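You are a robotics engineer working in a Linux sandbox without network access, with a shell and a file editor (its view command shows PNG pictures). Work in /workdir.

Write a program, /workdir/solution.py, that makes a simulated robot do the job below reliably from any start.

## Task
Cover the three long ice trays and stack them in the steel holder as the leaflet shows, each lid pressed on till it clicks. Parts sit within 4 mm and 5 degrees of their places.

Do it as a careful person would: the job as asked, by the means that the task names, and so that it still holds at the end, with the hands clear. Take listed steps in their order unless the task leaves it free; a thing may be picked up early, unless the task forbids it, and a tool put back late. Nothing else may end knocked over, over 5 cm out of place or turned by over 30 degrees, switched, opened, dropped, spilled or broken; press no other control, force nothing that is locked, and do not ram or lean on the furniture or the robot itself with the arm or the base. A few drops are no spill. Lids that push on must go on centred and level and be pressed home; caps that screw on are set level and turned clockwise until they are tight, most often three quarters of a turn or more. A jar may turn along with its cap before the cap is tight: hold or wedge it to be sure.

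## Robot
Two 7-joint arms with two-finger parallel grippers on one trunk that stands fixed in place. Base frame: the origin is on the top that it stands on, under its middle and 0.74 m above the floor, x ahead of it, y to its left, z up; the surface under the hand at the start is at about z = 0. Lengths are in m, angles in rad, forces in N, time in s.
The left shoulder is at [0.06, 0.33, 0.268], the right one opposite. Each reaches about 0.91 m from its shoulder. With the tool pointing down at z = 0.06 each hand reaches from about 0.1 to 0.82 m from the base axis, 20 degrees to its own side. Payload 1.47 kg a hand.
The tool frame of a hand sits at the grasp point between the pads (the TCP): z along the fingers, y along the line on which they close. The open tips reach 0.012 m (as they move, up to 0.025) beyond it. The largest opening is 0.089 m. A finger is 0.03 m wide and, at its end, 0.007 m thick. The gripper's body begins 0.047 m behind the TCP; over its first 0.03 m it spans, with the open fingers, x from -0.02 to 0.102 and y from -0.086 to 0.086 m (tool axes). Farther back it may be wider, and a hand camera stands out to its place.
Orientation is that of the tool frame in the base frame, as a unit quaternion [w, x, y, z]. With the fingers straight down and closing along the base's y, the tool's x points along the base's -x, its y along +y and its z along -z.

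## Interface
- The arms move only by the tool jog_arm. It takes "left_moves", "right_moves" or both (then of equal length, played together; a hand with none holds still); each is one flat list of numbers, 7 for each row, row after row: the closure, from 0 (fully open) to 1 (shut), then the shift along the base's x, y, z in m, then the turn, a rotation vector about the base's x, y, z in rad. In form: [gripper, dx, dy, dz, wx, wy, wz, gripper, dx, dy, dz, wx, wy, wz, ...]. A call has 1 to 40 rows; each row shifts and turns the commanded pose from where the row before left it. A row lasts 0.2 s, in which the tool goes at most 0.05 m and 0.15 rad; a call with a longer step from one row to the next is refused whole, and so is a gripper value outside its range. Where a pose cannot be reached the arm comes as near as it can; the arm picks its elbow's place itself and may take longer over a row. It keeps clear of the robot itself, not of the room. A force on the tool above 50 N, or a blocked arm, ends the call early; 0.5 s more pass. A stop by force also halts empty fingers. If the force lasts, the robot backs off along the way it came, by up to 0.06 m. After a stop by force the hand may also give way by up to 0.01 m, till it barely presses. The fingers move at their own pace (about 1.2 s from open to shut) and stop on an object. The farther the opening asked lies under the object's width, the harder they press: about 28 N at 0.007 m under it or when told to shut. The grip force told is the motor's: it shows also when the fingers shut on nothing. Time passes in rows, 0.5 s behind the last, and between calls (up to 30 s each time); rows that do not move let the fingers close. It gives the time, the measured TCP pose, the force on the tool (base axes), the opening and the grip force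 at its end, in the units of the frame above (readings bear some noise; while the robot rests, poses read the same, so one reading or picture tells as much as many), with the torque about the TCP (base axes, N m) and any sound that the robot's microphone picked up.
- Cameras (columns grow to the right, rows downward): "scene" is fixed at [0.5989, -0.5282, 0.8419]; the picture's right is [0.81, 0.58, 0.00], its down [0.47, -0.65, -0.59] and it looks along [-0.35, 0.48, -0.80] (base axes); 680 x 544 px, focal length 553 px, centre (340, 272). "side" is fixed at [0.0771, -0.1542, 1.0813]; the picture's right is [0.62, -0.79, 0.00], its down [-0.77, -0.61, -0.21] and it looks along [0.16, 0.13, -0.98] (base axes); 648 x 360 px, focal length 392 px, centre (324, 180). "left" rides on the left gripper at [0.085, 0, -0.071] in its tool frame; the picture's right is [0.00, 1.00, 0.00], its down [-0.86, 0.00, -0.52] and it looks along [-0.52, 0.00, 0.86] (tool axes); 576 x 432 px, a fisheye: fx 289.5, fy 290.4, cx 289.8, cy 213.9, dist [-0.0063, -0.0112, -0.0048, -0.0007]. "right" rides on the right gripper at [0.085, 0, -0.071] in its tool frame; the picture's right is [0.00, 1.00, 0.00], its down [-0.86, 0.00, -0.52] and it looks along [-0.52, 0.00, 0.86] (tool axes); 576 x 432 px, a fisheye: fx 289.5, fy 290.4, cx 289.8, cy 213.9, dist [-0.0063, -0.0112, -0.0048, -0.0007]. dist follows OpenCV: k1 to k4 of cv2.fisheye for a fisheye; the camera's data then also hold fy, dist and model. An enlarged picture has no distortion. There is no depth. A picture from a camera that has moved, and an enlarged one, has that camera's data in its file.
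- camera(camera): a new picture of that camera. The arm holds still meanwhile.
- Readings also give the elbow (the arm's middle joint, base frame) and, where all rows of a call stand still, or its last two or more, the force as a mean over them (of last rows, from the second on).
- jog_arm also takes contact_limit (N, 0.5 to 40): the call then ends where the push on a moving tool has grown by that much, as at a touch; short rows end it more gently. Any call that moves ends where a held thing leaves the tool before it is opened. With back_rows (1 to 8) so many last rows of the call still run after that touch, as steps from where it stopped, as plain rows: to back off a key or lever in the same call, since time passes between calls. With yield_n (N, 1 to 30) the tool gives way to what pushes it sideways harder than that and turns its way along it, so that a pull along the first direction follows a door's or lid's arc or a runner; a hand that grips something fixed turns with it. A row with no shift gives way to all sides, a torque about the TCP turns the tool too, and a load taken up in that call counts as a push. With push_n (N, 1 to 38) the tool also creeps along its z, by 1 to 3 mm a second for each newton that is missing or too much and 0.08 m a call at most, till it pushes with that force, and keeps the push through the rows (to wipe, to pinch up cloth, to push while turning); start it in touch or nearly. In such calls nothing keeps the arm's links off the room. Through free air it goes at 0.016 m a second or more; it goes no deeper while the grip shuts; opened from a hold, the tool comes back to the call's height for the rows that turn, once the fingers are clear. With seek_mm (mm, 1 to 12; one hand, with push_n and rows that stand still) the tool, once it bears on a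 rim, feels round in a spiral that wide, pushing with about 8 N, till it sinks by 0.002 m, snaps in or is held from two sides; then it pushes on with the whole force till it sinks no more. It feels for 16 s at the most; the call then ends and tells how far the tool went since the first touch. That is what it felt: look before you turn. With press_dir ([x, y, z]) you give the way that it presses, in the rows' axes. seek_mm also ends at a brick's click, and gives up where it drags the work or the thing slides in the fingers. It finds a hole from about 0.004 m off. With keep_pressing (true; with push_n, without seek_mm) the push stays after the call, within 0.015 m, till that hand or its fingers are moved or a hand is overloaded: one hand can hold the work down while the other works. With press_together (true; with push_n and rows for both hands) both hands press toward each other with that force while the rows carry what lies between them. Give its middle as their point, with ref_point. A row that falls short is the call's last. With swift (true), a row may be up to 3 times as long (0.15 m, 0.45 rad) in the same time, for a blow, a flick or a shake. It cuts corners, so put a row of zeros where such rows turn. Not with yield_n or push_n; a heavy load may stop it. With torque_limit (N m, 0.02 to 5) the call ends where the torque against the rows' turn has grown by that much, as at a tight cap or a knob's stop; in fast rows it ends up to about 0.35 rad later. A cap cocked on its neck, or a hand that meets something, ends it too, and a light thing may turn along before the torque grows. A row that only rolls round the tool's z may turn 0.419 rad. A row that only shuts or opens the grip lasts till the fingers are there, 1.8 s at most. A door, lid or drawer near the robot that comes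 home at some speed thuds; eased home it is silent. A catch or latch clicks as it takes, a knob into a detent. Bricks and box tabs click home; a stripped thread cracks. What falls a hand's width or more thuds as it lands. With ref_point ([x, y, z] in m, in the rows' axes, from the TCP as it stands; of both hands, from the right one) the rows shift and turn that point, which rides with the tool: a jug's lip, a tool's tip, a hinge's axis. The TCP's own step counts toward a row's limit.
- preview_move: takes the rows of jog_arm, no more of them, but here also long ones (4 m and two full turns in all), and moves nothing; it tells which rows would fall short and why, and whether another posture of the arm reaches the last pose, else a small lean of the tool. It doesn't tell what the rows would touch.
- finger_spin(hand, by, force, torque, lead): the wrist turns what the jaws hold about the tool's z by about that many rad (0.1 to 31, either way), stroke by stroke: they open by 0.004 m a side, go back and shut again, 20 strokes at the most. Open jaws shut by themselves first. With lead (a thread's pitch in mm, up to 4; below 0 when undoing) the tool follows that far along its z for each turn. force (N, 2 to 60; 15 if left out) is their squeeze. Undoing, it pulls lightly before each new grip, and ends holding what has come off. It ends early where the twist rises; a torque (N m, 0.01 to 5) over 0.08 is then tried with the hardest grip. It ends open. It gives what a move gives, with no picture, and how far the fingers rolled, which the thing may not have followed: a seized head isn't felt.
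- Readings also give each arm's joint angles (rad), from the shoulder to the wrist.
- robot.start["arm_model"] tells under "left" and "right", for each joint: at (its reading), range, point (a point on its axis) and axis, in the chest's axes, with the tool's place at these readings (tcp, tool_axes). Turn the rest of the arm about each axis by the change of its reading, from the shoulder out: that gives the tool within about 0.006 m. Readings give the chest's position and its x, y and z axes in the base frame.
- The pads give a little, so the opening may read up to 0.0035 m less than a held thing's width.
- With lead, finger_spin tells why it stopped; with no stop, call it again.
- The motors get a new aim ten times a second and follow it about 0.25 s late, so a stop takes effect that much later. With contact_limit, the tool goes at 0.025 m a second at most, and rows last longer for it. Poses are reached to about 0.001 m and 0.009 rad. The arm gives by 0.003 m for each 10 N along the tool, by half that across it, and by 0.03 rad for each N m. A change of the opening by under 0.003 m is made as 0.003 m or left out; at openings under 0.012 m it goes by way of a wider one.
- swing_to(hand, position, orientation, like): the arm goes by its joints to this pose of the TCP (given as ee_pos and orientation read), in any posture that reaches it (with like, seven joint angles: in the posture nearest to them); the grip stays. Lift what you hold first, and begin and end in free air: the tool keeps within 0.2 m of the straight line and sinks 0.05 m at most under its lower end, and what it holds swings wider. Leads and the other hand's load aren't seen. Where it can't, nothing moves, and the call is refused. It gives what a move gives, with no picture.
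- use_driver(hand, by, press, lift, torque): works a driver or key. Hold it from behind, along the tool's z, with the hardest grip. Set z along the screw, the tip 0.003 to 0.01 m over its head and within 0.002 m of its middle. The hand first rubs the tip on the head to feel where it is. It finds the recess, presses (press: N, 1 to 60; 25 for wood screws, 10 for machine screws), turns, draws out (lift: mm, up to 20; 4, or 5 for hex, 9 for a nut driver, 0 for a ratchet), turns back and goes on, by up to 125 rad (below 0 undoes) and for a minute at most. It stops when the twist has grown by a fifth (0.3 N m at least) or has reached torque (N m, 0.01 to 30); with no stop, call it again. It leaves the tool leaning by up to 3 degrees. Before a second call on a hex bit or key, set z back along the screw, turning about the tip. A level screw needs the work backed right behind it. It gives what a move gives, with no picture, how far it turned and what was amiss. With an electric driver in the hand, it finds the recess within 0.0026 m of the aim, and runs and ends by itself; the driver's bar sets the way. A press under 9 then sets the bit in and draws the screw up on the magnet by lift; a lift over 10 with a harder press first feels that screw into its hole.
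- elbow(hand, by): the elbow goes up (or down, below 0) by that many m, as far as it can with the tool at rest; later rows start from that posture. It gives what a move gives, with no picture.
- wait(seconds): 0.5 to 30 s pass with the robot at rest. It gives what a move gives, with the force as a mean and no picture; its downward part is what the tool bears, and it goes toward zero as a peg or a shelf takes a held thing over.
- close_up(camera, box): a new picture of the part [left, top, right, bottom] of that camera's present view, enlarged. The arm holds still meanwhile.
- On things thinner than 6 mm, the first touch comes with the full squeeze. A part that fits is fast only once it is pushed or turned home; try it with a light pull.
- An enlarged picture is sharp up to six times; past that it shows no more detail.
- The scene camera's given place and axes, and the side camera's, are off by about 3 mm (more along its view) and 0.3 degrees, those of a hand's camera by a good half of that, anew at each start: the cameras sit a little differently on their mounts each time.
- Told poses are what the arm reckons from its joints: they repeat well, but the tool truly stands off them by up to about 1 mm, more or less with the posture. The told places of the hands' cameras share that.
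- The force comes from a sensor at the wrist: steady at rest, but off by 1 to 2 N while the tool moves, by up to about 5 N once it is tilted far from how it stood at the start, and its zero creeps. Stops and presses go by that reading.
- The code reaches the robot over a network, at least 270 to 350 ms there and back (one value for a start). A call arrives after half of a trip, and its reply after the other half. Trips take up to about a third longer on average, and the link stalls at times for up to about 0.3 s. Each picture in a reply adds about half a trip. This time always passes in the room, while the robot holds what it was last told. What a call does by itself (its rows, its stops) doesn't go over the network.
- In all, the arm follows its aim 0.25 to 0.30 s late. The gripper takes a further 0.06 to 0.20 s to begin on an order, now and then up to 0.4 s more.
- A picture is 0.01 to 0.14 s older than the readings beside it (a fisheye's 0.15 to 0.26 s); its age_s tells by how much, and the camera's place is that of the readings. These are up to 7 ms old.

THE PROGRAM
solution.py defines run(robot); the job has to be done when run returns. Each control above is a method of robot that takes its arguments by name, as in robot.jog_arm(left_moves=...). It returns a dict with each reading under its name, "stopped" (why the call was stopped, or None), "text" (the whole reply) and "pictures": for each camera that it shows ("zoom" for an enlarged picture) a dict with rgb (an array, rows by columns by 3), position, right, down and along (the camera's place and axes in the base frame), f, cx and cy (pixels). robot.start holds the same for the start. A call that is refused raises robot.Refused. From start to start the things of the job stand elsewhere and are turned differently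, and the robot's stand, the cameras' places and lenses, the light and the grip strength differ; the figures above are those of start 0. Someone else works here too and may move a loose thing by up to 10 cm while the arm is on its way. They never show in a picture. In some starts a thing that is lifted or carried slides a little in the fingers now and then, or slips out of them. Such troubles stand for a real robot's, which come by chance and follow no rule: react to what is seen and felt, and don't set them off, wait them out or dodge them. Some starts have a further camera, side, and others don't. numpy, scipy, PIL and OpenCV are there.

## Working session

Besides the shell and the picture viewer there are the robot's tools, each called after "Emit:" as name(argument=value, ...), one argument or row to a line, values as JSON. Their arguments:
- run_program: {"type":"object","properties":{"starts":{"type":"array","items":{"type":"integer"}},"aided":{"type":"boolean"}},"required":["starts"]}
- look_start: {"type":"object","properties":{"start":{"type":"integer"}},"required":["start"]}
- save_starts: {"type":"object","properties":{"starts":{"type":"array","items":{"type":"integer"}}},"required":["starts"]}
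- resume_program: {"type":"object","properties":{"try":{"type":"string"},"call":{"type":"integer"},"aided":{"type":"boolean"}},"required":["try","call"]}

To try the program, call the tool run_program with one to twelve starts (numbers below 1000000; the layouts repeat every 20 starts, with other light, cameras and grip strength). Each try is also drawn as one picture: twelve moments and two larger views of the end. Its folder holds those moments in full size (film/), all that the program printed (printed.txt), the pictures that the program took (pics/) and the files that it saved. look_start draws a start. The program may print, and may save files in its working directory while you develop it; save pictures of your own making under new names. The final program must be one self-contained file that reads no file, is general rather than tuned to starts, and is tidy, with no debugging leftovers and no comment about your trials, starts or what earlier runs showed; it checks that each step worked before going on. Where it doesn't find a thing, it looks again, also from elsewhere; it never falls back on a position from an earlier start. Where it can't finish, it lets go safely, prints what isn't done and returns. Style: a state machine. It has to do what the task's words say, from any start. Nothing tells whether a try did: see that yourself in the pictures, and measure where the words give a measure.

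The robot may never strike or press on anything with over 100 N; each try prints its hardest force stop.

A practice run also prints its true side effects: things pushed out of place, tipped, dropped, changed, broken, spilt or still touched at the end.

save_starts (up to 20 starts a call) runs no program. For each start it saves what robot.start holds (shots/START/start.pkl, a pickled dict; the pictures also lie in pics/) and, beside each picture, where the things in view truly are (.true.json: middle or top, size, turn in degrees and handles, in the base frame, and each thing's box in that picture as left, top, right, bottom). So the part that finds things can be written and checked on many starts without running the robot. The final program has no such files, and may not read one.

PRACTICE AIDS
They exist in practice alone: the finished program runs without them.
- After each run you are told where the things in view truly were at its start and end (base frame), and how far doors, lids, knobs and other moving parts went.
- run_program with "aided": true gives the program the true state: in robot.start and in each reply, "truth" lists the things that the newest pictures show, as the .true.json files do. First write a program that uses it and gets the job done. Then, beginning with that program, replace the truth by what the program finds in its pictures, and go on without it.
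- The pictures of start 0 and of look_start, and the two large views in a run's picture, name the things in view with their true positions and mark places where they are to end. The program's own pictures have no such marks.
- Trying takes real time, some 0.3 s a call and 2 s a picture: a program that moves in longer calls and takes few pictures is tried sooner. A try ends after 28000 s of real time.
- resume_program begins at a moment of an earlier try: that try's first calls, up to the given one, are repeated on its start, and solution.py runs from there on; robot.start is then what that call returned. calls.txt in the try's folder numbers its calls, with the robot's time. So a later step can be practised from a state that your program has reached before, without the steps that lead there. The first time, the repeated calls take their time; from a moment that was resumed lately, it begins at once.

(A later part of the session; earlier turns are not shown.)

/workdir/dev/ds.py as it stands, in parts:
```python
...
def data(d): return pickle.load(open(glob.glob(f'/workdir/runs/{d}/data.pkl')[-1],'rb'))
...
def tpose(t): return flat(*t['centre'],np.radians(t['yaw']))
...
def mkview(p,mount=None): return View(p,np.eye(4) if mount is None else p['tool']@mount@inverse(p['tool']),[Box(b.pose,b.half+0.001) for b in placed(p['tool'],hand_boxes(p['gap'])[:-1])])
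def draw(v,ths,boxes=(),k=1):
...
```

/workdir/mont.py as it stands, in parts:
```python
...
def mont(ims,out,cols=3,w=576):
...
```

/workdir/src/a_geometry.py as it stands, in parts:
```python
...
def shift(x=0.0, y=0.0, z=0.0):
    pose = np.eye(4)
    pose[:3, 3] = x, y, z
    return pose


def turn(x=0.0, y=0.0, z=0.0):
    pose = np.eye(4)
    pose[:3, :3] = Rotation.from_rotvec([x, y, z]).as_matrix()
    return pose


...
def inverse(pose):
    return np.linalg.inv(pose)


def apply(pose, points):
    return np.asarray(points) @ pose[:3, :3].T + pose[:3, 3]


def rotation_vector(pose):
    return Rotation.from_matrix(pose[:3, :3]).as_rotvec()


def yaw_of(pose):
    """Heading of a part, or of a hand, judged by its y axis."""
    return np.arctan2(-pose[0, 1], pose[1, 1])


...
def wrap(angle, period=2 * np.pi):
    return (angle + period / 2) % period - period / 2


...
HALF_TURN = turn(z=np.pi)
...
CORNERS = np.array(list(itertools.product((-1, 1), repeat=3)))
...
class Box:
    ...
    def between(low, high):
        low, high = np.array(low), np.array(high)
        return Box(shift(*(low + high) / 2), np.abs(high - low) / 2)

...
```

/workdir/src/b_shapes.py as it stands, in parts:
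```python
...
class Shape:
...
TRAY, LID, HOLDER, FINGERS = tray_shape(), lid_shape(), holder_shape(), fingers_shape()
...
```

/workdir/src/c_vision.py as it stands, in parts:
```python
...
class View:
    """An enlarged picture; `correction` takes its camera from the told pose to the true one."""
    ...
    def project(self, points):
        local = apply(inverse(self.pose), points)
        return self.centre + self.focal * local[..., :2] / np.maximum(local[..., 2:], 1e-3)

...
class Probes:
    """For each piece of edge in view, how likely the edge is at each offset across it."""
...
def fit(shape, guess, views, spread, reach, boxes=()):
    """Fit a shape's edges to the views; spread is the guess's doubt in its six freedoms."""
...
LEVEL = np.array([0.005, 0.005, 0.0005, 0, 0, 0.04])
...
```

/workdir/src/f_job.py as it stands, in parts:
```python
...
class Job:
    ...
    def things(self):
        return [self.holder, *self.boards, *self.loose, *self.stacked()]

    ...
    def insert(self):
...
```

```bash
cd /workdir && for s in 24 25; do echo == $s; cut -c1-200 runs/016_start$s/printed.txt | grep -v '^ *$' | head -75; done
```

```text
== 24
[0s call 0] prepare 0
     fit calibrate 0.97 moved [-0.4 -1.7  1.9 -0.1  0.   0.1] ERR 
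     fit calibrate 0.96 moved [-2.1  0.8  0.7 -0.  -0.   0. ] ERR 
[8s call 4] survey 0
       0.00 [308.1 -26.1   0.2] [-0.1  0.   0.2 -0.3  0.   0. ]
      red tray 0.69 [412.8 220.3  28.3] [-1.1  2.1  0.3  0.2  0.3  0. ]
      teal tray 0.64 [250.4 251.3  28.9] [-1.   1.4  0.9  0.1  3.3  0. ]
      black tray 0.57 [331.  235.9  28.7] [-0.5  2.   0.7  0.1  0.7  0. ]
      lid 0.79 [ 227.7 -258.7   18.1] [ 0.5 -0.5 -0.9  0.4  4.6  6. ]
      lid 0.76 [ 339.9 -317.2   20.2] [ 0.8  0.1 -1.8  0.3  0.8  0. ]
      lid 0.65 [ 423.6 -313.8   20.6] [ 0.2 -0.6 -1.4  0.1  2.3  0. ]
       0.74 [334.2 237.4  -0.2] [ 1.7 -0.9 -6.2  0.   0.   0. ]
       0.71 [ 340.2 -321.4    1. ] [-3.4 -0.1 -7.   0.2  0.   0. ]
[52s call 54] approach 0
     fit approach 0.83 moved [ 0.6 -0.5 -0.3  0.   0.1  0.1] ERR [0.2 1.4 0.4 0.2 0.7 0. ]
     grasp left off [ -0.1   0.  -10. ] lean 0.20 open 0.069 True strain 0.00
[80s call 59] pick 0
[92s call 65] align 0
     fit measure_hold 0.87 moved [ 0.4  0.3 -0.7 -0.1 -0.3 -0.1] ERR [ 0.7  0.6 -0.  -0.3  0.4  1. ]
     fit measure_holder 0.80 moved [ 0.4  0.7 -0.1  0.   0.   0.2] ERR [ 0.3  0.8  0.  -0.1  0.   0. ]
[98s call 70] insert 0
     jog {'contact_limit': 4} stopped in row 19 (left hand): the | heard None z 0.0425 [-0.2 -0.6  0.3] F [-0.6  0.1 -2.7] 0.046 26.4
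[120s call 79] check_tray 0
     fit measure_tray 0.82 moved [-0.7  0.4 -0.1 -0.  -0.   0.2] ERR [ 0.8  0.4 -0.1  0.1  0.   0. ]
[122s call 81] advance 1
[127s call 82] approach 1
     fit approach 0.67 moved [-0.2 -0.5 -0.2 -0.  -0.  -0.1] ERR [ 0.6 -0.4 -2.   0.3  0.8  0. ]
     grasp right off [14. -0.  9.] lean -0.00 open 0.074 True strain 0.00
[137s call 87] pick 1
[147s call 91] align 1
     fit measure_hold 0.64 moved [ 0.5  0.2 -2.7 -0.  -1.4 -0. ] ERR [-0.6  0.7 -2.8  0.1  1.4  1. ]
     fit measure_holder 0.72 moved [-0.3 -0.5 -0.1  0.   0.  -0.2] ERR [-0.   0.3 -0.  -0.3  0.   0. ]
     fit measure_tray 0.82 moved [-0.6  0.2  0.2  0.1 -0.2  0.2] ERR [ 0.5 -0.2  0.2 -0.1  0.2  0. ]
[153s call 96] insert 1
[175s call 105] press_lid 1
     jog {'contact_limit': 3} stopped in row 19 (right hand): th | heard None z 0.0771 [-13.9  -0.6  12.6] F [-0.1  0.   0.8] 0.0205 0.1
     jog {'push_n': 10}  | heard None z 0.0768 [-14.   -1.6  12.3] F [-1.6 -1.1  8.5] 0.0195 0.1
     jog {'push_n': 18}  | heard None z 0.0765 [-14.1  -2.   12. ] F [-3.8 -3.5 17.5] 0.0205 1.0
     jog {'push_n': 25}  | heard snap z 0.0751 [-13.9  -2.4  10.6] F [-5.9 -6.3 23.7] 0.0213 3.4
     jog {} stopped in row 3 (right hand): the | heard None z 0.0784 [-14.5   0.9  13.9] F [0.5 0.1 0.1] 0.0195 0.0
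press_lid: the right arm stopped: stopped in row 3 (right hand): the held thing left the tool; the commanded pose is now the measured one
[192s call 113] recover 1
[200s call 116] survey 1
       0.00 [308.5 -26.7   0.3] [-0.6  0.6  0.3 -0.2  0.   0. ]
      red tray 0.82 [412.2 220.6  28.8] [-1.   2.6  0.8  0.1  1.1  0. ]
      teal tray 0.71 [250.7 251.5  29. ] [-0.8  1.2  1.   0.1  4.4  0. ]
      lid 0.71 [ 227.7 -259.    17.6] [ 0.3 -0.7 -1.4  0.4  4.8  6. ]
      lid 0.63 [ 424.  -315.4   20.7] [-1.4 -0.9 -1.3  0.3  2.7  0. ]
       0.79 [ 343.5 -317.9    0.1] [-0.  -3.5 -7.9  0.3  0.   0. ]
       0.81 [334.  236.1  -0.1] [ 0.3 -1.  -6.1  0.   0.   0. ]
      TRUTH [(' free', [0.308, -0.026, 0.065], 168.0, 0), ('black', [0.309, -0.027, 0.028], -12.0, 0), ('red i', [0.415, 0.221, 0.028], -101.0, 0), ('teal ', [0.252, 0.252, 0.028], -101.0, 0), ('milky
[246s call 166] approach 1
     fit approach 0.66 moved [ 0.9  0.7 -0.1  0.   0.  -0.2] ERR [-0.6 -0.3 -1.5  0.1  2.7  0. ]
     grasp right off [14. -0.  9.] lean -0.00 open 0.074 True strain 0.00
[272s call 171] pick 1
[283s call 176] align 1
     fit measure_hold 0.52 moved [ 0.3 -0.3 -2.3  0.  -0.4 -0.1] ERR [-0.5  0.6 -4.2 -0.3  0.4  2. ]
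     fit measure_holder 0.79 moved [ 0.7 -0.2  0.  -0.   0.  -0. ] ERR [ 0.1  0.4  0.4 -0.3  0.   0. ]
     fit measure_tray 0.88 moved [-0.5  0.5 -0.3 -0.  -0.1  0. ] ERR [ 0.8  0.1  0.1 -0.3  0.1  0. ]
[289s call 181] insert 1
     jog {'contact_limit': 4} stopped in row 12 (right hand): th | heard None z 0.0769 [-0.3 -0.4 13. ] F [ 0.2 -0.7  1.3] 0.0385 1.2
[306s call 189] press_lid 1
     jog {'contact_limit': 3} stopped in row 10 (right hand): th | heard None z 0.0885 [-14.4   0.2  24.6] F [0.6 0.  0.9] 0.02 0.1
press_lid: the lid does not lie on its tray
[315s call 194] recover 1
[324s call 197] survey 1
       0.00 [308.  -26.3   0.4] [-0.1  0.3  0.4 -0.3  0.   0. ]
      red tray 0.81 [412.9 220.8  28. ] [-0.6  2.   0.   0.2  0.7  0. ]
      teal tray 0.74 [250.9 251.7  28.2] [-0.5  1.   0.2  0.2  4.6  0. ]
      lid 0.79 [ 227.7 -258.7   17.9] [ 0.5 -0.6 -1.1  0.5  4.9  6. ]
       0.74 [ 340.2 -318.     0. ] [-0.  -0.2 -8.   0.2  0.   0. ]
       0.80 [334.2 237.8  -0.5] [ 2.  -0.8 -6.5  0.1  0.   0. ]
      TRUTH [(' free', [0.308, -0.026, 0.065], 168.0, 0), ('black', [0.309, -0.027, 0.028], -12.0, 0), ('red i', [0.415, 0.221, 0.028], -101.0, 0), ('teal ', [0.252, 0.252, 0.028], -101.0, 0), ('milky
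[368s call 247] approach 1
     preview 11 right hand would fall short: row 5 (row 5: the arm would meet the robot's body; short by 0.005 m and 0.0 rad; another posture of the arm reaches the last pose)
== 25
[0s call 0] prepare 0
     fit calibrate 0.95 moved [ 2.   1.  -3.5 -0.1 -0.   0.1] ERR 
     fit calibrate 0.99 moved [-0.8  1.1  1.7 -0.   0.  -0. ] ERR 
[8s call 4] survey 0
       0.00 [278.5  51.    0. ] [-0.2 -0.4  0.  -0.1  0.   0. ]
      red tray 0.85 [427.7 359.1  27.6] [ 0.2  0.3 -0.4  0.1  0.5  0. ]
      black tray 0.78 [347.6 339.1  27.5] [ 0.2  0.4 -0.5  0.1  3.1  0. ]
      teal tray 0.73 [267.  318.9  27.4] [-0.1  0.  -0.6 -0.1  3.9  0. ]
      lid 0.74 [ 217.6 -254.5   15.5] [ 0.3 -0.7 -1.5 -0.2  6.3  7. ]
      lid 0.70 [ 351.3 -255.6   20.6] [-0.5 -0.4 -1.4  0.2  0.5  0. ]
      lid 0.57 [ 433.2 -271.2   20.2] [-0.2 -0.2 -1.8 -0.1  1.2  0. ]
       0.78 [ 351.3 -256.1    0.7] [-1.  -0.5 -7.3  0.1  0.   0. ]
       0.68 [346.9 338.3   0.5] [-0.4  1.2 -5.5  0.   0.   0. ]
[52s call 54] approach 0
     fit approach 0.93 moved [-0.1  0.2  0.   0.   0.  -0.1] ERR [ 0.2  0.6 -0.5 -0.   3.1  0. ]
     grasp left off [ -0.1   0.  -10. ] lean 0.20 open 0.069 True strain 0.00
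[79s call 59] pick 0
[88s call 63] align 0
     fit measure_hold 0.84 moved [ 2.  -0.5 -1.   0.2 -1.6  0.1] ERR [ 2.4 -0.4 -2.3  0.1  1.8  3. ]
     fit measure_holder 0.74 moved [ 0.5 -0.6  0.  -0.   0.  -0.7] ERR [ 0.3 -1.1  0.1 -0.8  0.   0. ]
[92s call 68] insert 0
     jog {'contact_limit': 4} stopped in row 19 (left hand): the | heard None z 0.0423 [ 0.2  0.4 -0.1] F [ 0.1  0.1 -2.5] 0.0471 24.4
[113s call 77] check_tray 0
     fit measure_tray 0.85 moved [-1.2  1.9  0.  -0.1  0.  -0. ] ERR [0.1 0.5 0.1 0.2 0.1 0. ]
[115s call 79] advance 1
[119s call 80] approach 1
     fit approach 0.77 moved [ 0.1  0.1 -0.2  0.  -0.  -0. ] ERR [-0.4 -0.3 -1.6  0.2  0.5  0. ]
     grasp right off [14. -0.  9.] lean -0.00 open 0.061 True strain 0.00
[130s call 85] pick 1
[139s call 89] align 1
     fit measure_hold 0.50 moved [-0.6  1.  -5.1 -0.   0.3 -0. ] ERR [-0.6  0.3 -2.9 -0.1  0.3  1. ]
     fit measure_holder 0.70 moved [-0.6  1.2  0.1 -0.   0.   0.2] ERR [-0.3  0.2  0.1 -0.6  0.   0. ]
     fit measure_tray 0.81 moved [-1.1  0.4  0.4 -0.2  0.3 -0.3] ERR [-0.4  0.2  0.5  0.1  0.4  0. ]
[144s call 94] insert 1
[164s call 103] press_lid 1
     jog {'contact_limit': 3} stopped in row 18 (right hand): th | heard None z 0.0772 [-13.7  -0.8  10.6] F [-0.1 -0.4  0.7] 0.0201 0.1
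     jog {'push_n': 10}  | heard None z 0.0767 [-14.   -0.3  10.1] F [-1.3 -3.8 10.2] 0.0201 0.7
     jog {'push_n': 18}  | heard snap z 0.0757 [-13.5  -0.1   9.1] F [-3.  -7.4 19.6] 0.0208 2.5
     jog {} stopped in row 3 (right hand): the | heard None z 0.0811 [-13.2  -2.   14.5] F [-0.1 -0.4  0.3] 0.0201 0.1
press_lid: the right arm stopped: stopped in row 3 (right hand): the held thing left the tool; the commanded pose is now the measured one
[178s call 110] recover 1
[187s call 113] survey 1
       0.00 [277.9  50.9  -0.2] [-0.1  0.1 -0.2 -0.2  0.   0. ]
      red tray 0.88 [427.6 359.   27.9] [ 0.1  0.4 -0.1 -0.   0.9  0. ]
      teal tray 0.73 [267.7 319.   27.1] [-0.1 -0.7 -0.9 -0.   5.8  0. ]
      lid 0.83 [ 218.  -254.7   15.9] [ 0.6 -1.1 -1.1  0.   6.3  7. ]
      lid 0.71 [ 432.5 -272.6   20.1] [-1.7  0.2 -1.9  0.   0.6  0. ]
       0.81 [ 354.1 -256.6    0.3] [-1.  -3.4 -7.7  0.2  0.   0. ]
       0.78 [347.  337.2  -0.5] [-1.5  1.4 -6.5 -0.1  0.   0. ]
      TRUTH [(' free', [0.278, 0.051, 0.065], 111.0, 0), ('black', [0.278, 0.05, 0.028], -70.0, 0), ('red i', [0.428, 0.359, 0.028], -76.0, 0), ('teal ', [0.267, 0.319, 0.028], -76.0, 0), ('milky', [0
[232s call 163] approach 1
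     fit approach 0.77 moved [ 1.   0.1 -0.1 -0.   0.1  0. ] ERR [-0.6  0.2 -2.   0.1  0.4  0. ]
     grasp right off [14. -0.  9.] lean -0.00 open 0.074 True strain 0.00
[256s call 168] pick 1
[265s call 172] align 1
     jog {} stopped in row 11 (right hand): th | heard None z 0.1997  F [-0.3 -0.6 -0.1] 0.0387 2.4
align: the right arm stopped: stopped in row 11 (right hand): the held thing left the tool; the commanded pose is now the measured one
[268s call 173] recover 1
[268s call 173] align 1
     fit measure_hold 0.50 moved [ 1.2 -0.2 -8.8  0.   0.9 -0. ] ERR [ 0.1  0.4 -3.   0.3  0.8  2. ]
     fit measure_holder 0.78 moved [-0.1  0.9 -0.1 -0.  -0.  -0.8] ERR [-0.2  1.  -0.2 -1.   0.   0. ]
     fit measure_tray 0.88 moved [-0.8 -0.8  0.3 -0.   0.   0. ] ERR [-0.  -0.1  0.1  0.   0.   0. ]
[271s call 178] insert 1
     jog {'contact_limit': 4} stopped in row 10 (right hand): th | heard None z 0.0840 [ 0.7  0.6 14. ] F [-0.4  0.  -0.2] 0.0387 2.2
[289s call 187] press_lid 1
     jog {'contact_limit': 3} stopped in row 10 (right hand): th | heard None z 0.0890 [-15.3   0.4  19. ] F [-0.6 -0.2  0.8] 0.0201 0.2
press_lid: the lid does not lie on its tray
[298s call 192] give_up 1
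Not done: lid, red tray, lid, teal tray, lid
RESULT 1 setbacks 3 cpu 35
```

```bash
cd /workdir && ls runs/016_start22 runs/016_start22/film; cat > dev/rp.py <<'E'
import pickle,glob,sys,functools,time
sys.path.insert(0,'/workdir'); sys.path.insert(0,'/workdir/dev')
from ds import *
@functools.lru_cache(8)
def load(run):
    P,F=pickle.load(open(f'/workdir/runs/{run}/pics.pkl','rb'))
    return P,F
def pic(p):
    if p['rgb'].ndim<3: p['rgb']=cv2.imdecode(p['rgb'],1)
    return p
def pview(p): return mkview(pic(p),p['mount'])
def bx(B): return [Box(*b) for b in B]
def fviews(run,f):
    P,_=load(run); out=[]
    for i,pose,way in f['views']:
        v=View(pic(P[i]),np.eye(4),bx(way)); v.pose=pose; v.p=P[i]; out.append(v)
    return out
def near(truth,name,P): return min((t for t in truth if name in t['name']),key=lambda t:np.linalg.norm(np.array(t['centre'])-P[:3,3]))
def perr(P,t):
    T=tpose(t)
    if T[:3,0]@P[:3,0]<0: T=T@HALF_TURN
    return np.array([*apply(inverse(T),P[:3,3])*1000,np.degrees(wrap(np.arctan2(P[1,0],P[0,0])-yaw_of(T),np.pi)),*np.degrees(rotation_vector(turn(z=-yaw_of(P))@P)[:2]),t['tilt']])
E
cat mont.py; cat > /tmp/a.py <<'E'
import sys; sys.path.insert(0,'/workdir/dev')
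from rp import *
P,F=load('016_start23')
print([ (i,p['state'],p['hand']) for i,p in enumerate(P)])
f=[f for f in F if f['who']=='measure_hold'][0]
print([t for t in f['truth']])
ims=[]
for who,k in (('approach',0),('measure_hold',0),('measure_holder',0),('measure_holder',1),('measure_tray',0)):
    f=[f for f in F if f['who']==who][k]; V=fviews('016_start23',f)
    sh=Shape(f['edges'],bx(f['own']),{'milky':dark_line,'ice tray':dark_step,'holder':colour_step}[f['name']])
    r=fit(sh,f['guess'],V,f['spread'],f['reach'],bx(f['boxes']))
    ims+=[draw(v,[r],bx(f['boxes'])) for v in V]
print([i.shape for i in ims])
for n,i in enumerate(ims): cv2.imwrite(f'/tmp/v{n}.png',i)
E
python3 /tmp/a.py
```

```text
runs/016_start22:
calls.txt
film
film.png
pics
pics.pkl
printed.txt
solution.py

runs/016_start22/film:
00_0s.png
01_13s.png
02_29s.png
03_39s.png
04_50s.png
05_74s.png
06_96s.png
07_109s.png
08_123s.png
09_140s.png
10_166s.png
11_181s.png
import sys,cv2,numpy as np
def mont(ims,out,cols=3,w=576):
    ims=[cv2.resize(i,(w,int(i.shape[0]*w/i.shape[1])),interpolation=cv2.INTER_AREA if w<i.shape[1] else cv2.INTER_CUBIC) for i in ims]
    rows=[]
    for k in range(0,len(ims),cols):
        r=ims[k:k+cols]; h=max(i.shape[0] for i in r)
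        c=np.zeros((h,w*cols,3),np.uint8)
        for j,i in enumerate(r): c[:i.shape[0],j*w:(j+1)*w]=i
        rows.append(c)
    cv2.imwrite(out,np.vstack(rows))
if __name__=='__main__':
    mont([cv2.imread(f) for f in sys.argv[4:]],sys.argv[1],int(sys.argv[2]),int(sys.argv[3]))
[(0, 'prepare', 'left'), (1, 'prepare', 'right'), (2, 'survey', 'left'), (3, 'survey', 'left'), (4, 'survey', 'left'), (5, 'survey', 'left'), (6, 'survey', 'left'), (7, 'survey', 'left'), (8, 'survey', 'left'), (9, 'survey', 'left'), (10, 'survey', 'left'), (11, 'survey', 'left'), (12, 'survey', 'left'), (13, 'survey', 'left'), (14, 'survey', 'left'), (15, 'survey', 'left'), (16, 'survey', 'left'), (17, 'survey', 'left'), (18, 'survey', 'right'), (19, 'survey', 'right'), (20, 'survey', 'right'), (21, 'survey', 'right'), (22, 'survey', 'right'), (23, 'survey', 'right'), (24, 'survey', 'right'), (25, 'survey', 'right'), (26, 'survey', 'right'), (27, 'survey', 'right'), (28, 'survey', 'right'), (29, 'survey', 'right'), (30, 'survey', 'right'), (31, 'survey', 'right'), (32, 'survey', 'right'), (33, 'survey', 'right'), (34, 'approach', 'left'), (35, 'align', 'left'), (36, 'align', 'left'), (37, 'align', 'left'), (38, 'check_tray', 'left'), (39, 'approach', 'right'), (40, 'align', 'right'), (41, 'align', 'right'), (42, 'align', 'right'), (43, 'align', 'right'), (44, 'align', 'right'), (45, 'align', 'right'), (46, 'align', 'right'), (47, 'align', 'right'), (48, 'align', 'right')]
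[{'name': 'steel freezer holder', 'centre': [0.327, 0.034, 0.065], 'size': [0.204, 0.09, 0.13], 'yaw': -41.0, 'tilt': 0, 'foot_top_z': [0.0, 0.13]}, {'name': 'long black ice tray', 'centre': [0.285, -0.016, 0.186], 'size': [0.172, 0.048, 0.04], 'yaw': -41.0, 'tilt': 3, 'foot_top_z': [0.164, 0.209]}, {'name': 'long red ice tray', 'centre': [0.388, 0.295, 0.028], 'size': [0.172, 0.048, 0.04], 'yaw': -103.0, 'tilt': 0, 'foot_top_z': [0.008, 0.048]}, {'name': 'long teal ice tray', 'centre': [0.227, 0.333, 0.028], 'size': [0.172, 0.048, 0.04], 'yaw': -103.0, 'tilt': 0, 'foot_top_z': [0.008, 0.048]}, {'name': 'long milky lid', 'centre': [0.228, -0.231, 0.019], 'size': [0.177, 0.053, 0.013], 'yaw': 117.0, 'tilt': 12, 'foot_top_z': [0.0, 0.038]}, {'name': 'long milky lid', 'centre': [0.357, -0.247, 0.022], 'size': [0.177, 0.053, 0.013], 'yaw': -87.0, 'tilt': 0, 'foot_top_z': [0.015, 0.028]}, {'name': 'long milky lid', 'centre': [0.446, -0.179, 0.019], 'size': [0.177, 0.053, 0.013], 'yaw': 87.0, 'tilt': 6, 'foot_top_z': [0.008, 0.031]}, {'name': 'blue lid board', 'centre': [0.357, -0.247, 0.008], 'size': [0.24, 0.25, 0.015], 'yaw': -87.0, 'tilt': 0, 'foot_top_z': [0.0, 0.015]}, {'name': 'ice tray leaflet', 'centre': [0.609, 0.023, 0.133], 'size': [0.42, 0.193, 0.265], 'yaw': -92.0, 'tilt': 0, 'foot_top_z': [0.0, 0.265]}, {'name': 'blue tray board', 'centre': [0.307, 0.314, 0.006], 'size': [0.24, 0.25, 0.011], 'yaw': -103.0, 'tilt': 0, 'foot_top_z': [0.0, 0.011]}]
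[(576, 576, 3), (576, 576, 3), (576, 576, 3), (576, 576, 3), (576, 576, 3), (576, 576, 3), (576, 576, 3)]
```

```bash
cd /workdir && python3 mont.py /tmp/m.png 3 576 /tmp/v[0-5].png
```

```text
(no output)
```

View /tmp/m.png

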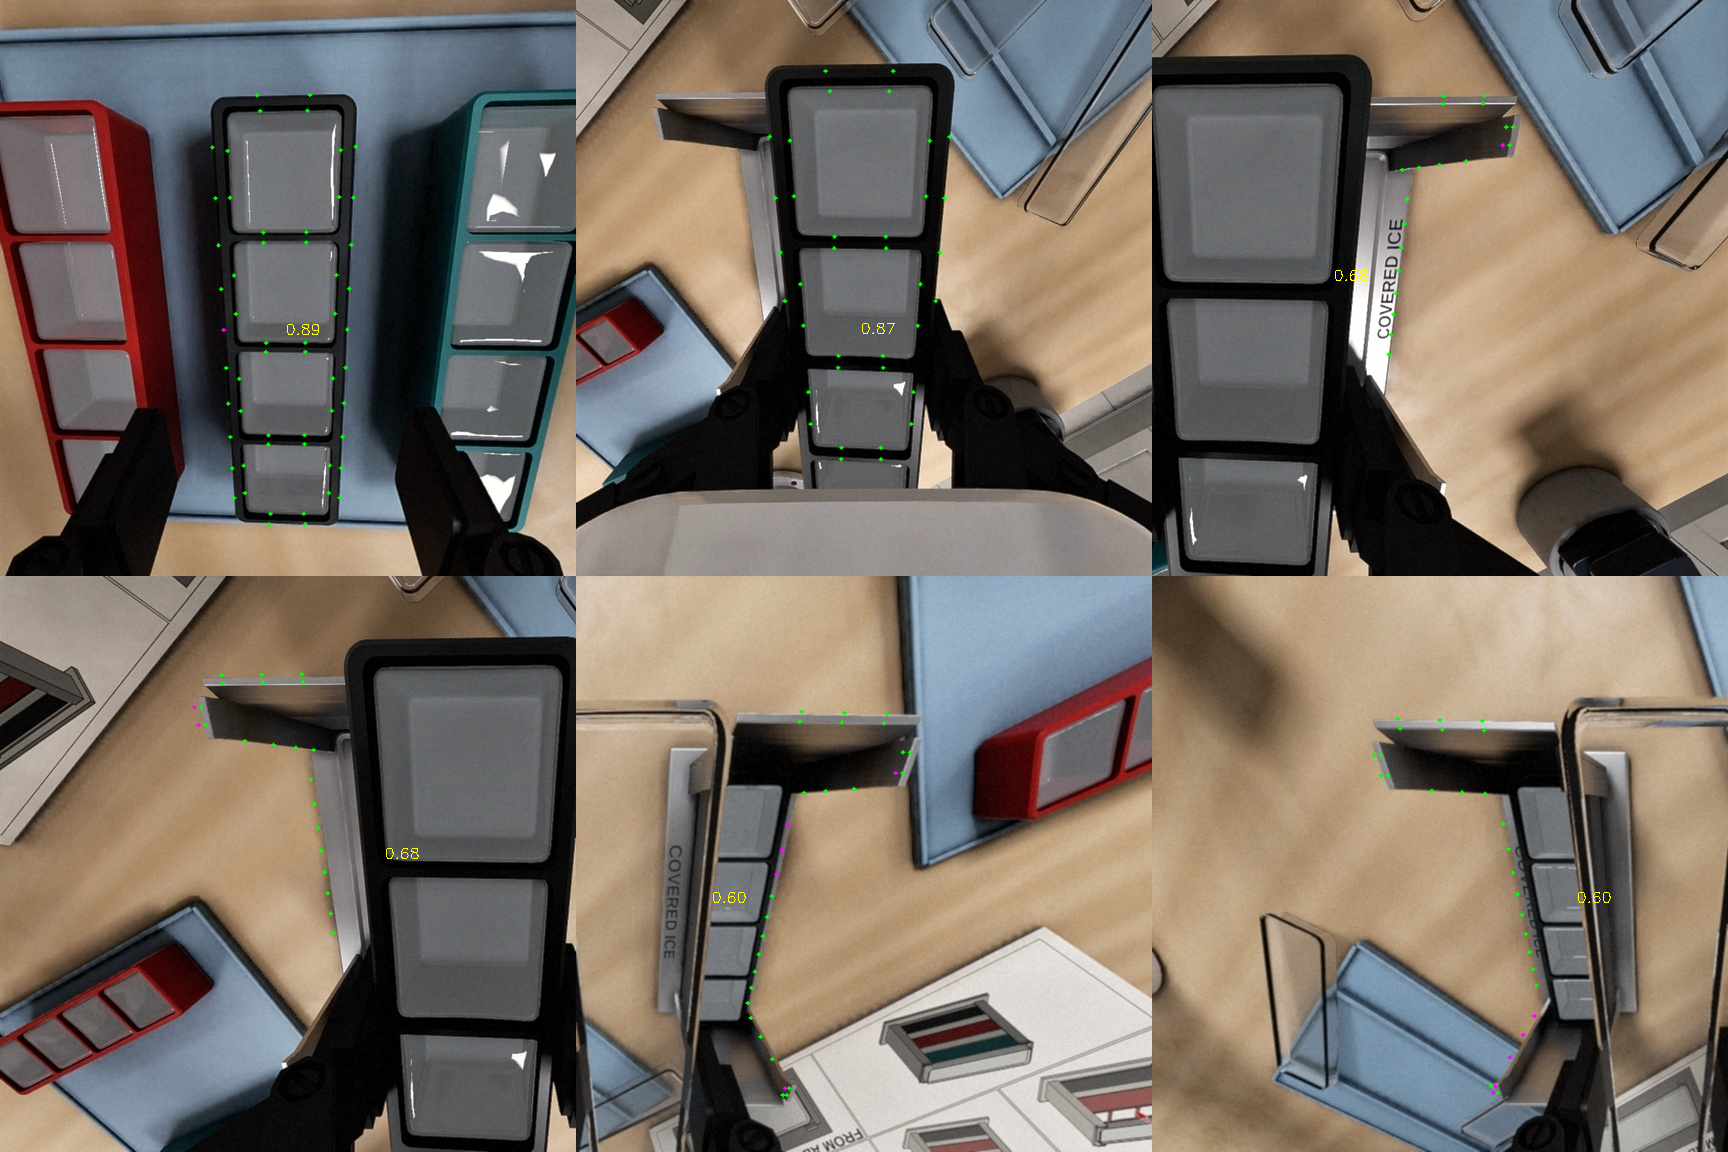

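View /workdir/runs/016_start22/film.png

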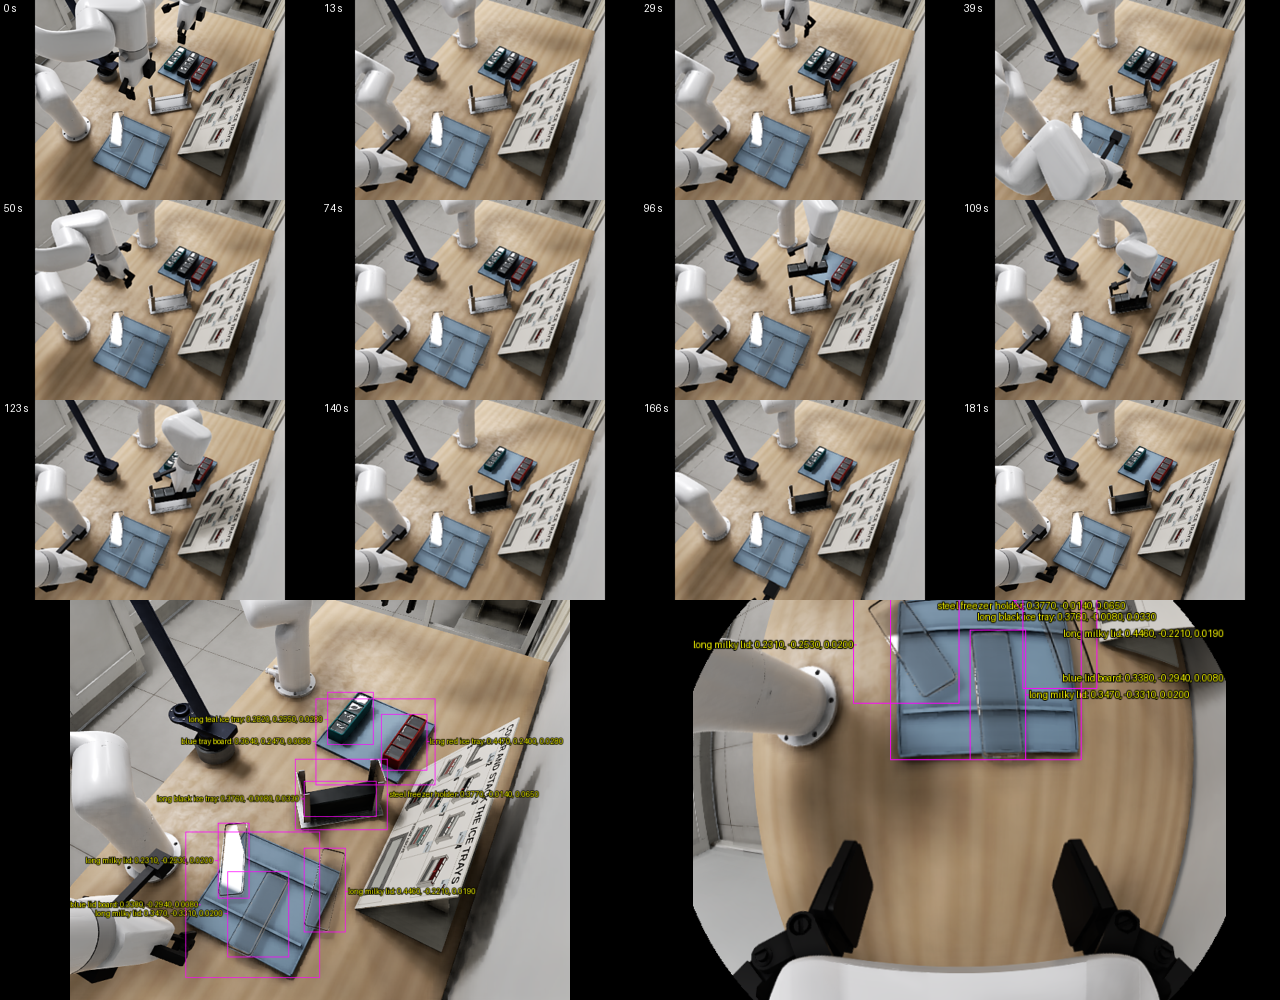

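```bash
cd /workdir && cat > /tmp/a.py <<'E'
import sys; sys.path.insert(0,'/workdir/dev')
from rp import *
run='016_start20'
P,F=load(run)
ims=[]
for f in [f for f in F if f['who']=='approach'][-3:]:
    V=fviews(run,f)
    r=fit(LID,f['guess'],V,f['spread'],f['reach'],bx(f['boxes']))
    ims+=[draw(v,[r],bx(f['boxes'])) for v in V]
S=[p for p in P if p['state']=='survey' and p['survey']==0]; V=[pview(p) for p in S]
T=[t for p in S for t in p['truth'] if 'holder' in t['name']][0]
g=tpose(T)@shift(z=-.065)
for dy in (-.0025,0,.0025):
    r=fit(HOLDER,g@shift(y=dy),V,LEVEL/10,0.003); print(dy,r.score,perr(r.pose@shift(z=.065),T))
r=fit(HOLDER,g,V,LEVEL/10,0.003)
n=[len(Probes(HOLDER,r.pose,[v],0.003).sides) for v in V]; print(n)
for i in np.argsort(n)[::-1][:6]:
    v=V[i]; im=draw(v,[r],k=2); u=v.project(apply(r.pose,CORNERS*(.11,.05,.065)+(0,0,.065)))*2
    a=np.clip(u.min(0),0,1100).astype(int); b=np.clip(u.max(0),50,1152).astype(int); ims.append(im[a[1]:b[1],a[0]:b[0]])
mont(ims[:6],'/tmp/m.png',3,576)
E
python3 /tmp/a.py
```

```text
-0.0025 0.670010620770755 [-0.31 -2.13  0.03 -0.01 -0.   -0.    0.  ]
0 0.6780645636863096 [-0.31 -1.78  0.02 -0.03 -0.   -0.    0.  ]
0.0025 0.569152315026167 [-0.14  0.59  0.03  0.14  0.   -0.    0.  ]
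[7, 0, 14, 0, 52, 0, 18, 0, 78, 0, 48, 0, 25, 0, 80, 0, 0, 0, 4, 0, 45, 0, 6, 0, 63, 0, 25, 0, 14, 0, 56, 0]
```

View /tmp/m.png

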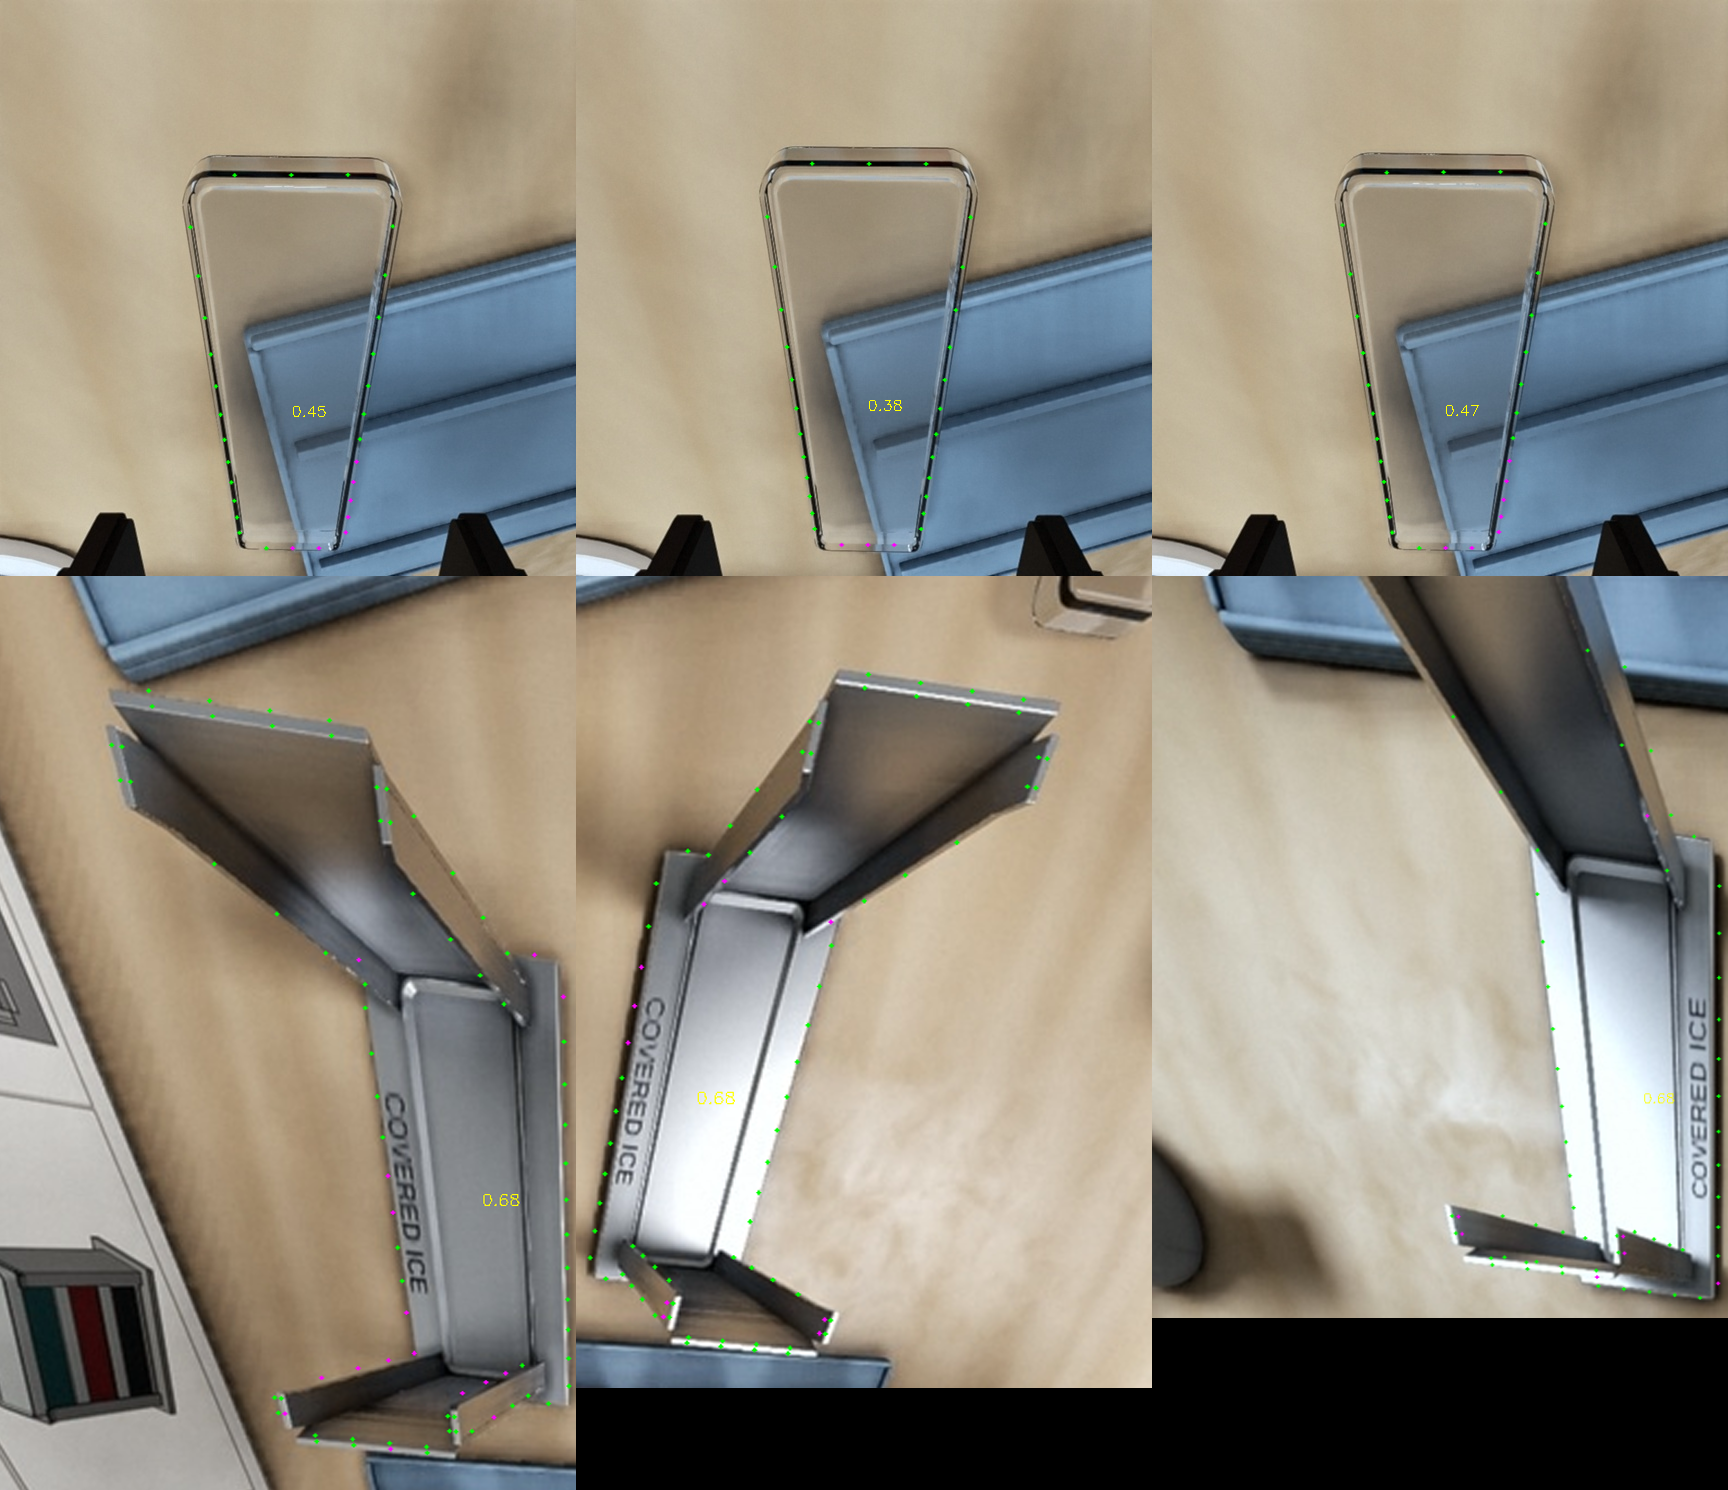

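```bash
cd /workdir && cat > /tmp/a.py <<'E'
import sys; sys.path.insert(0,'/workdir/dev')
from rp import *
ims=[]
Z=(0.028, 0.0465, 0.0705, 0.089, 0.113, 0.1315)
for s in (20,21,23,24,25):
    P,F=load(f'016_start{s}')
    for p in P:
        if p['state']=='check_tray':
            v=pview(p); T=things(p,'holder')[0]; g=tpose(T)@shift(z=-.065)
            sh=Shape(HOLDER.edges,HOLDER.boxes+[Box.between((-.0885,-.026,0),(.0885,.026,Z[p['level']]+.02))],colour_step)
            for dy in (-.002,.002):
                r=fit(sh,g@shift(y=dy),[v],LEVEL/2,0.006); print(s,p['level'],'%.2f'%r.score,perr(r.pose@shift(z=.065),T))
            ims.append(draw(v,[r]))
mont(ims[:6],'/tmp/m.png',3,576)
print(data('010_start30').keys())
E
python3 /tmp/a.py; cat /tmp/h.py
```

```text
20 0 0.83 [ 0.6  -0.25  0.05  0.54 -0.   -0.    0.  ]
20 0 0.83 [ 0.6  -0.23  0.06  0.54 -0.   -0.    0.  ]
20 2 0.78 [ 0.54 -0.17 -0.13  0.56 -0.    0.    0.  ]
20 2 0.78 [ 0.54 -0.15 -0.13  0.56 -0.    0.    0.  ]
20 4 0.76 [ 0.53 -0.23  0.03  0.51 -0.   -0.    0.  ]
20 4 0.76 [ 0.53 -0.2   0.03  0.51 -0.   -0.    0.  ]
21 0 0.85 [-0.22 -0.52  0.    0.34  0.    0.    0.  ]
21 0 0.84 [-0.22 -0.5   0.    0.34  0.    0.    0.  ]
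23 0 0.58 [-1.14 -0.1  -0.13  0.51 -0.   -0.    0.  ]
23 0 0.59 [-1.14 -0.08 -0.14  0.5  -0.   -0.    0.  ]
24 0 0.76 [ 0.51  1.07 -0.1  -0.14  0.   -0.    0.  ]
24 0 0.75 [ 0.51  1.1  -0.1  -0.15  0.   -0.    0.  ]
25 0 0.81 [ 0.51  0.27 -0.03 -0.26 -0.   -0.    0.  ]
25 0 0.81 [ 0.52  0.31 -0.04 -0.28 -0.   -0.    0.  ]
dict_keys(['fingers_left0', 'survey_left00', 'survey_left01', 'survey_left02', 'survey_left03', 'fingers_left1', 'survey_left10', 'survey_left11', 'survey_left12', 'survey_left13', 'survey_left20', 'survey_left21', 'survey_left22', 'survey_left23', 'survey_left30', 'survey_left31', 'survey_left32', 'survey_left33', 'cal_left0', 'cal_left1', 'cal_left2', 'fingers_right0', 'survey_right00', 'survey_right01', 'survey_right02', 'survey_right03', 'fingers_right1', 'survey_right10', 'survey_right11', 'survey_right12', 'survey_right13', 'survey_right20', 'survey_right21', 'survey_right22', 'survey_right23', 'survey_right30', 'survey_right31', 'survey_right32', 'survey_right33', 'cal_right0', 'cal_right1', 'cal_right2'])
import sys; sys.path.insert(0,'/workdir/dev')
from ds import *
rng=np.random.default_rng(0)
def near(ts,P): return min(ts,key=lambda t:distance(tpose(t),P))
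R={}
for s in range(20,30):
    D=data(f'009_start{s}'); M=mounts(D)
    for n,p in D.items():
        kind,tag=n.split('_')
        if kind not in('look','pre','held','over','placed','holder'): continue
        v=mkview(p,M[p['hand']]); lid='milky' in tag; name='milky' if lid else tag[:-1]
        Hs=things(p,'holder'); H=[b for t in Hs for b in Thing(HOLDER,tpose(t)@shift(z=-.065)).boxes()]
        if not things(p,name): continue
        t=near(things(p,name),D['pre_'+tag]['tool']@shift(z=.07) if kind in('look','pre') else p['tool']); T=tpose(t)
        if kind in('holder','over','placed'):
            occ=[b for o in things(p,'long') for b in placed(tpose(o),(lid_shape(p['gap'] if o is t and kind!='placed' else .053) if 'lid' in o['name'] else TRAY).boxes)]
            TH=tpose(Hs[0])@shift(z=-.065); f=fit(HOLDER,TH@moved(rng.normal(size=6)*[.002,.002,0,0,0,.01]),[v],np.array([.003,.003,.0005,0,0,.02]),0.008,occ)
            g=fit(HOLDER,TH@turn(z=(a:=rng.uniform(0,6.28)))@shift(rng.uniform(.02,.1))@turn(z=-a),[v],np.array([.003,.003,.0005,0,0,.02]),0.008,occ)
            R.setdefault('H '+kind+' '+name[:1].replace('b','t').replace('r','t'),[]).append([*err(f.pose@shift(z=.065),Hs[0]),f.score,g.score])
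        if kind=='holder': continue
        if kind in('look','pre') and t['tilt']>0: continue
        sh=(tray_shape(p["gap"]) if kind in("held","over") else TRAY) if not lid else lid_shape(p['gap']) if kind in('held','over') else LID
        sp=np.array([.004,.004,.001,.02,.02,.02]) if kind in('look','pre','placed') else np.array([.005,.001,.005,.01,.06,.01])
        if kind in('held','over') and distance(T,p['tool'])>0.05: continue
        f=fit(sh,T@moved(rng.normal(size=6)*sp*.7),[v],sp,0.012,H)
        g=fit(sh,T@turn(z=(a:=rng.uniform(0,6.28)))@shift(rng.uniform(.02,.06))@turn(z=-a),[v],sp,0.012,H)
        R.setdefault(kind+(' lid' if lid else ' tray'),[]).append([*err(f.pose,t),f.score,g.score if distance(g.pose,T)>0.005 else 0])
for k,a in sorted(R.items()):
    a=np.array(a); print(k,len(a),'mean',a[:,:5].mean(0),'sd',a[:,:5].std(0),'max',abs(a[:,:5]).max(0),'score',np.percentile(a[:,5],[0,10,50]),'false',np.percentile(a[:,6],[50,90,100]))
```

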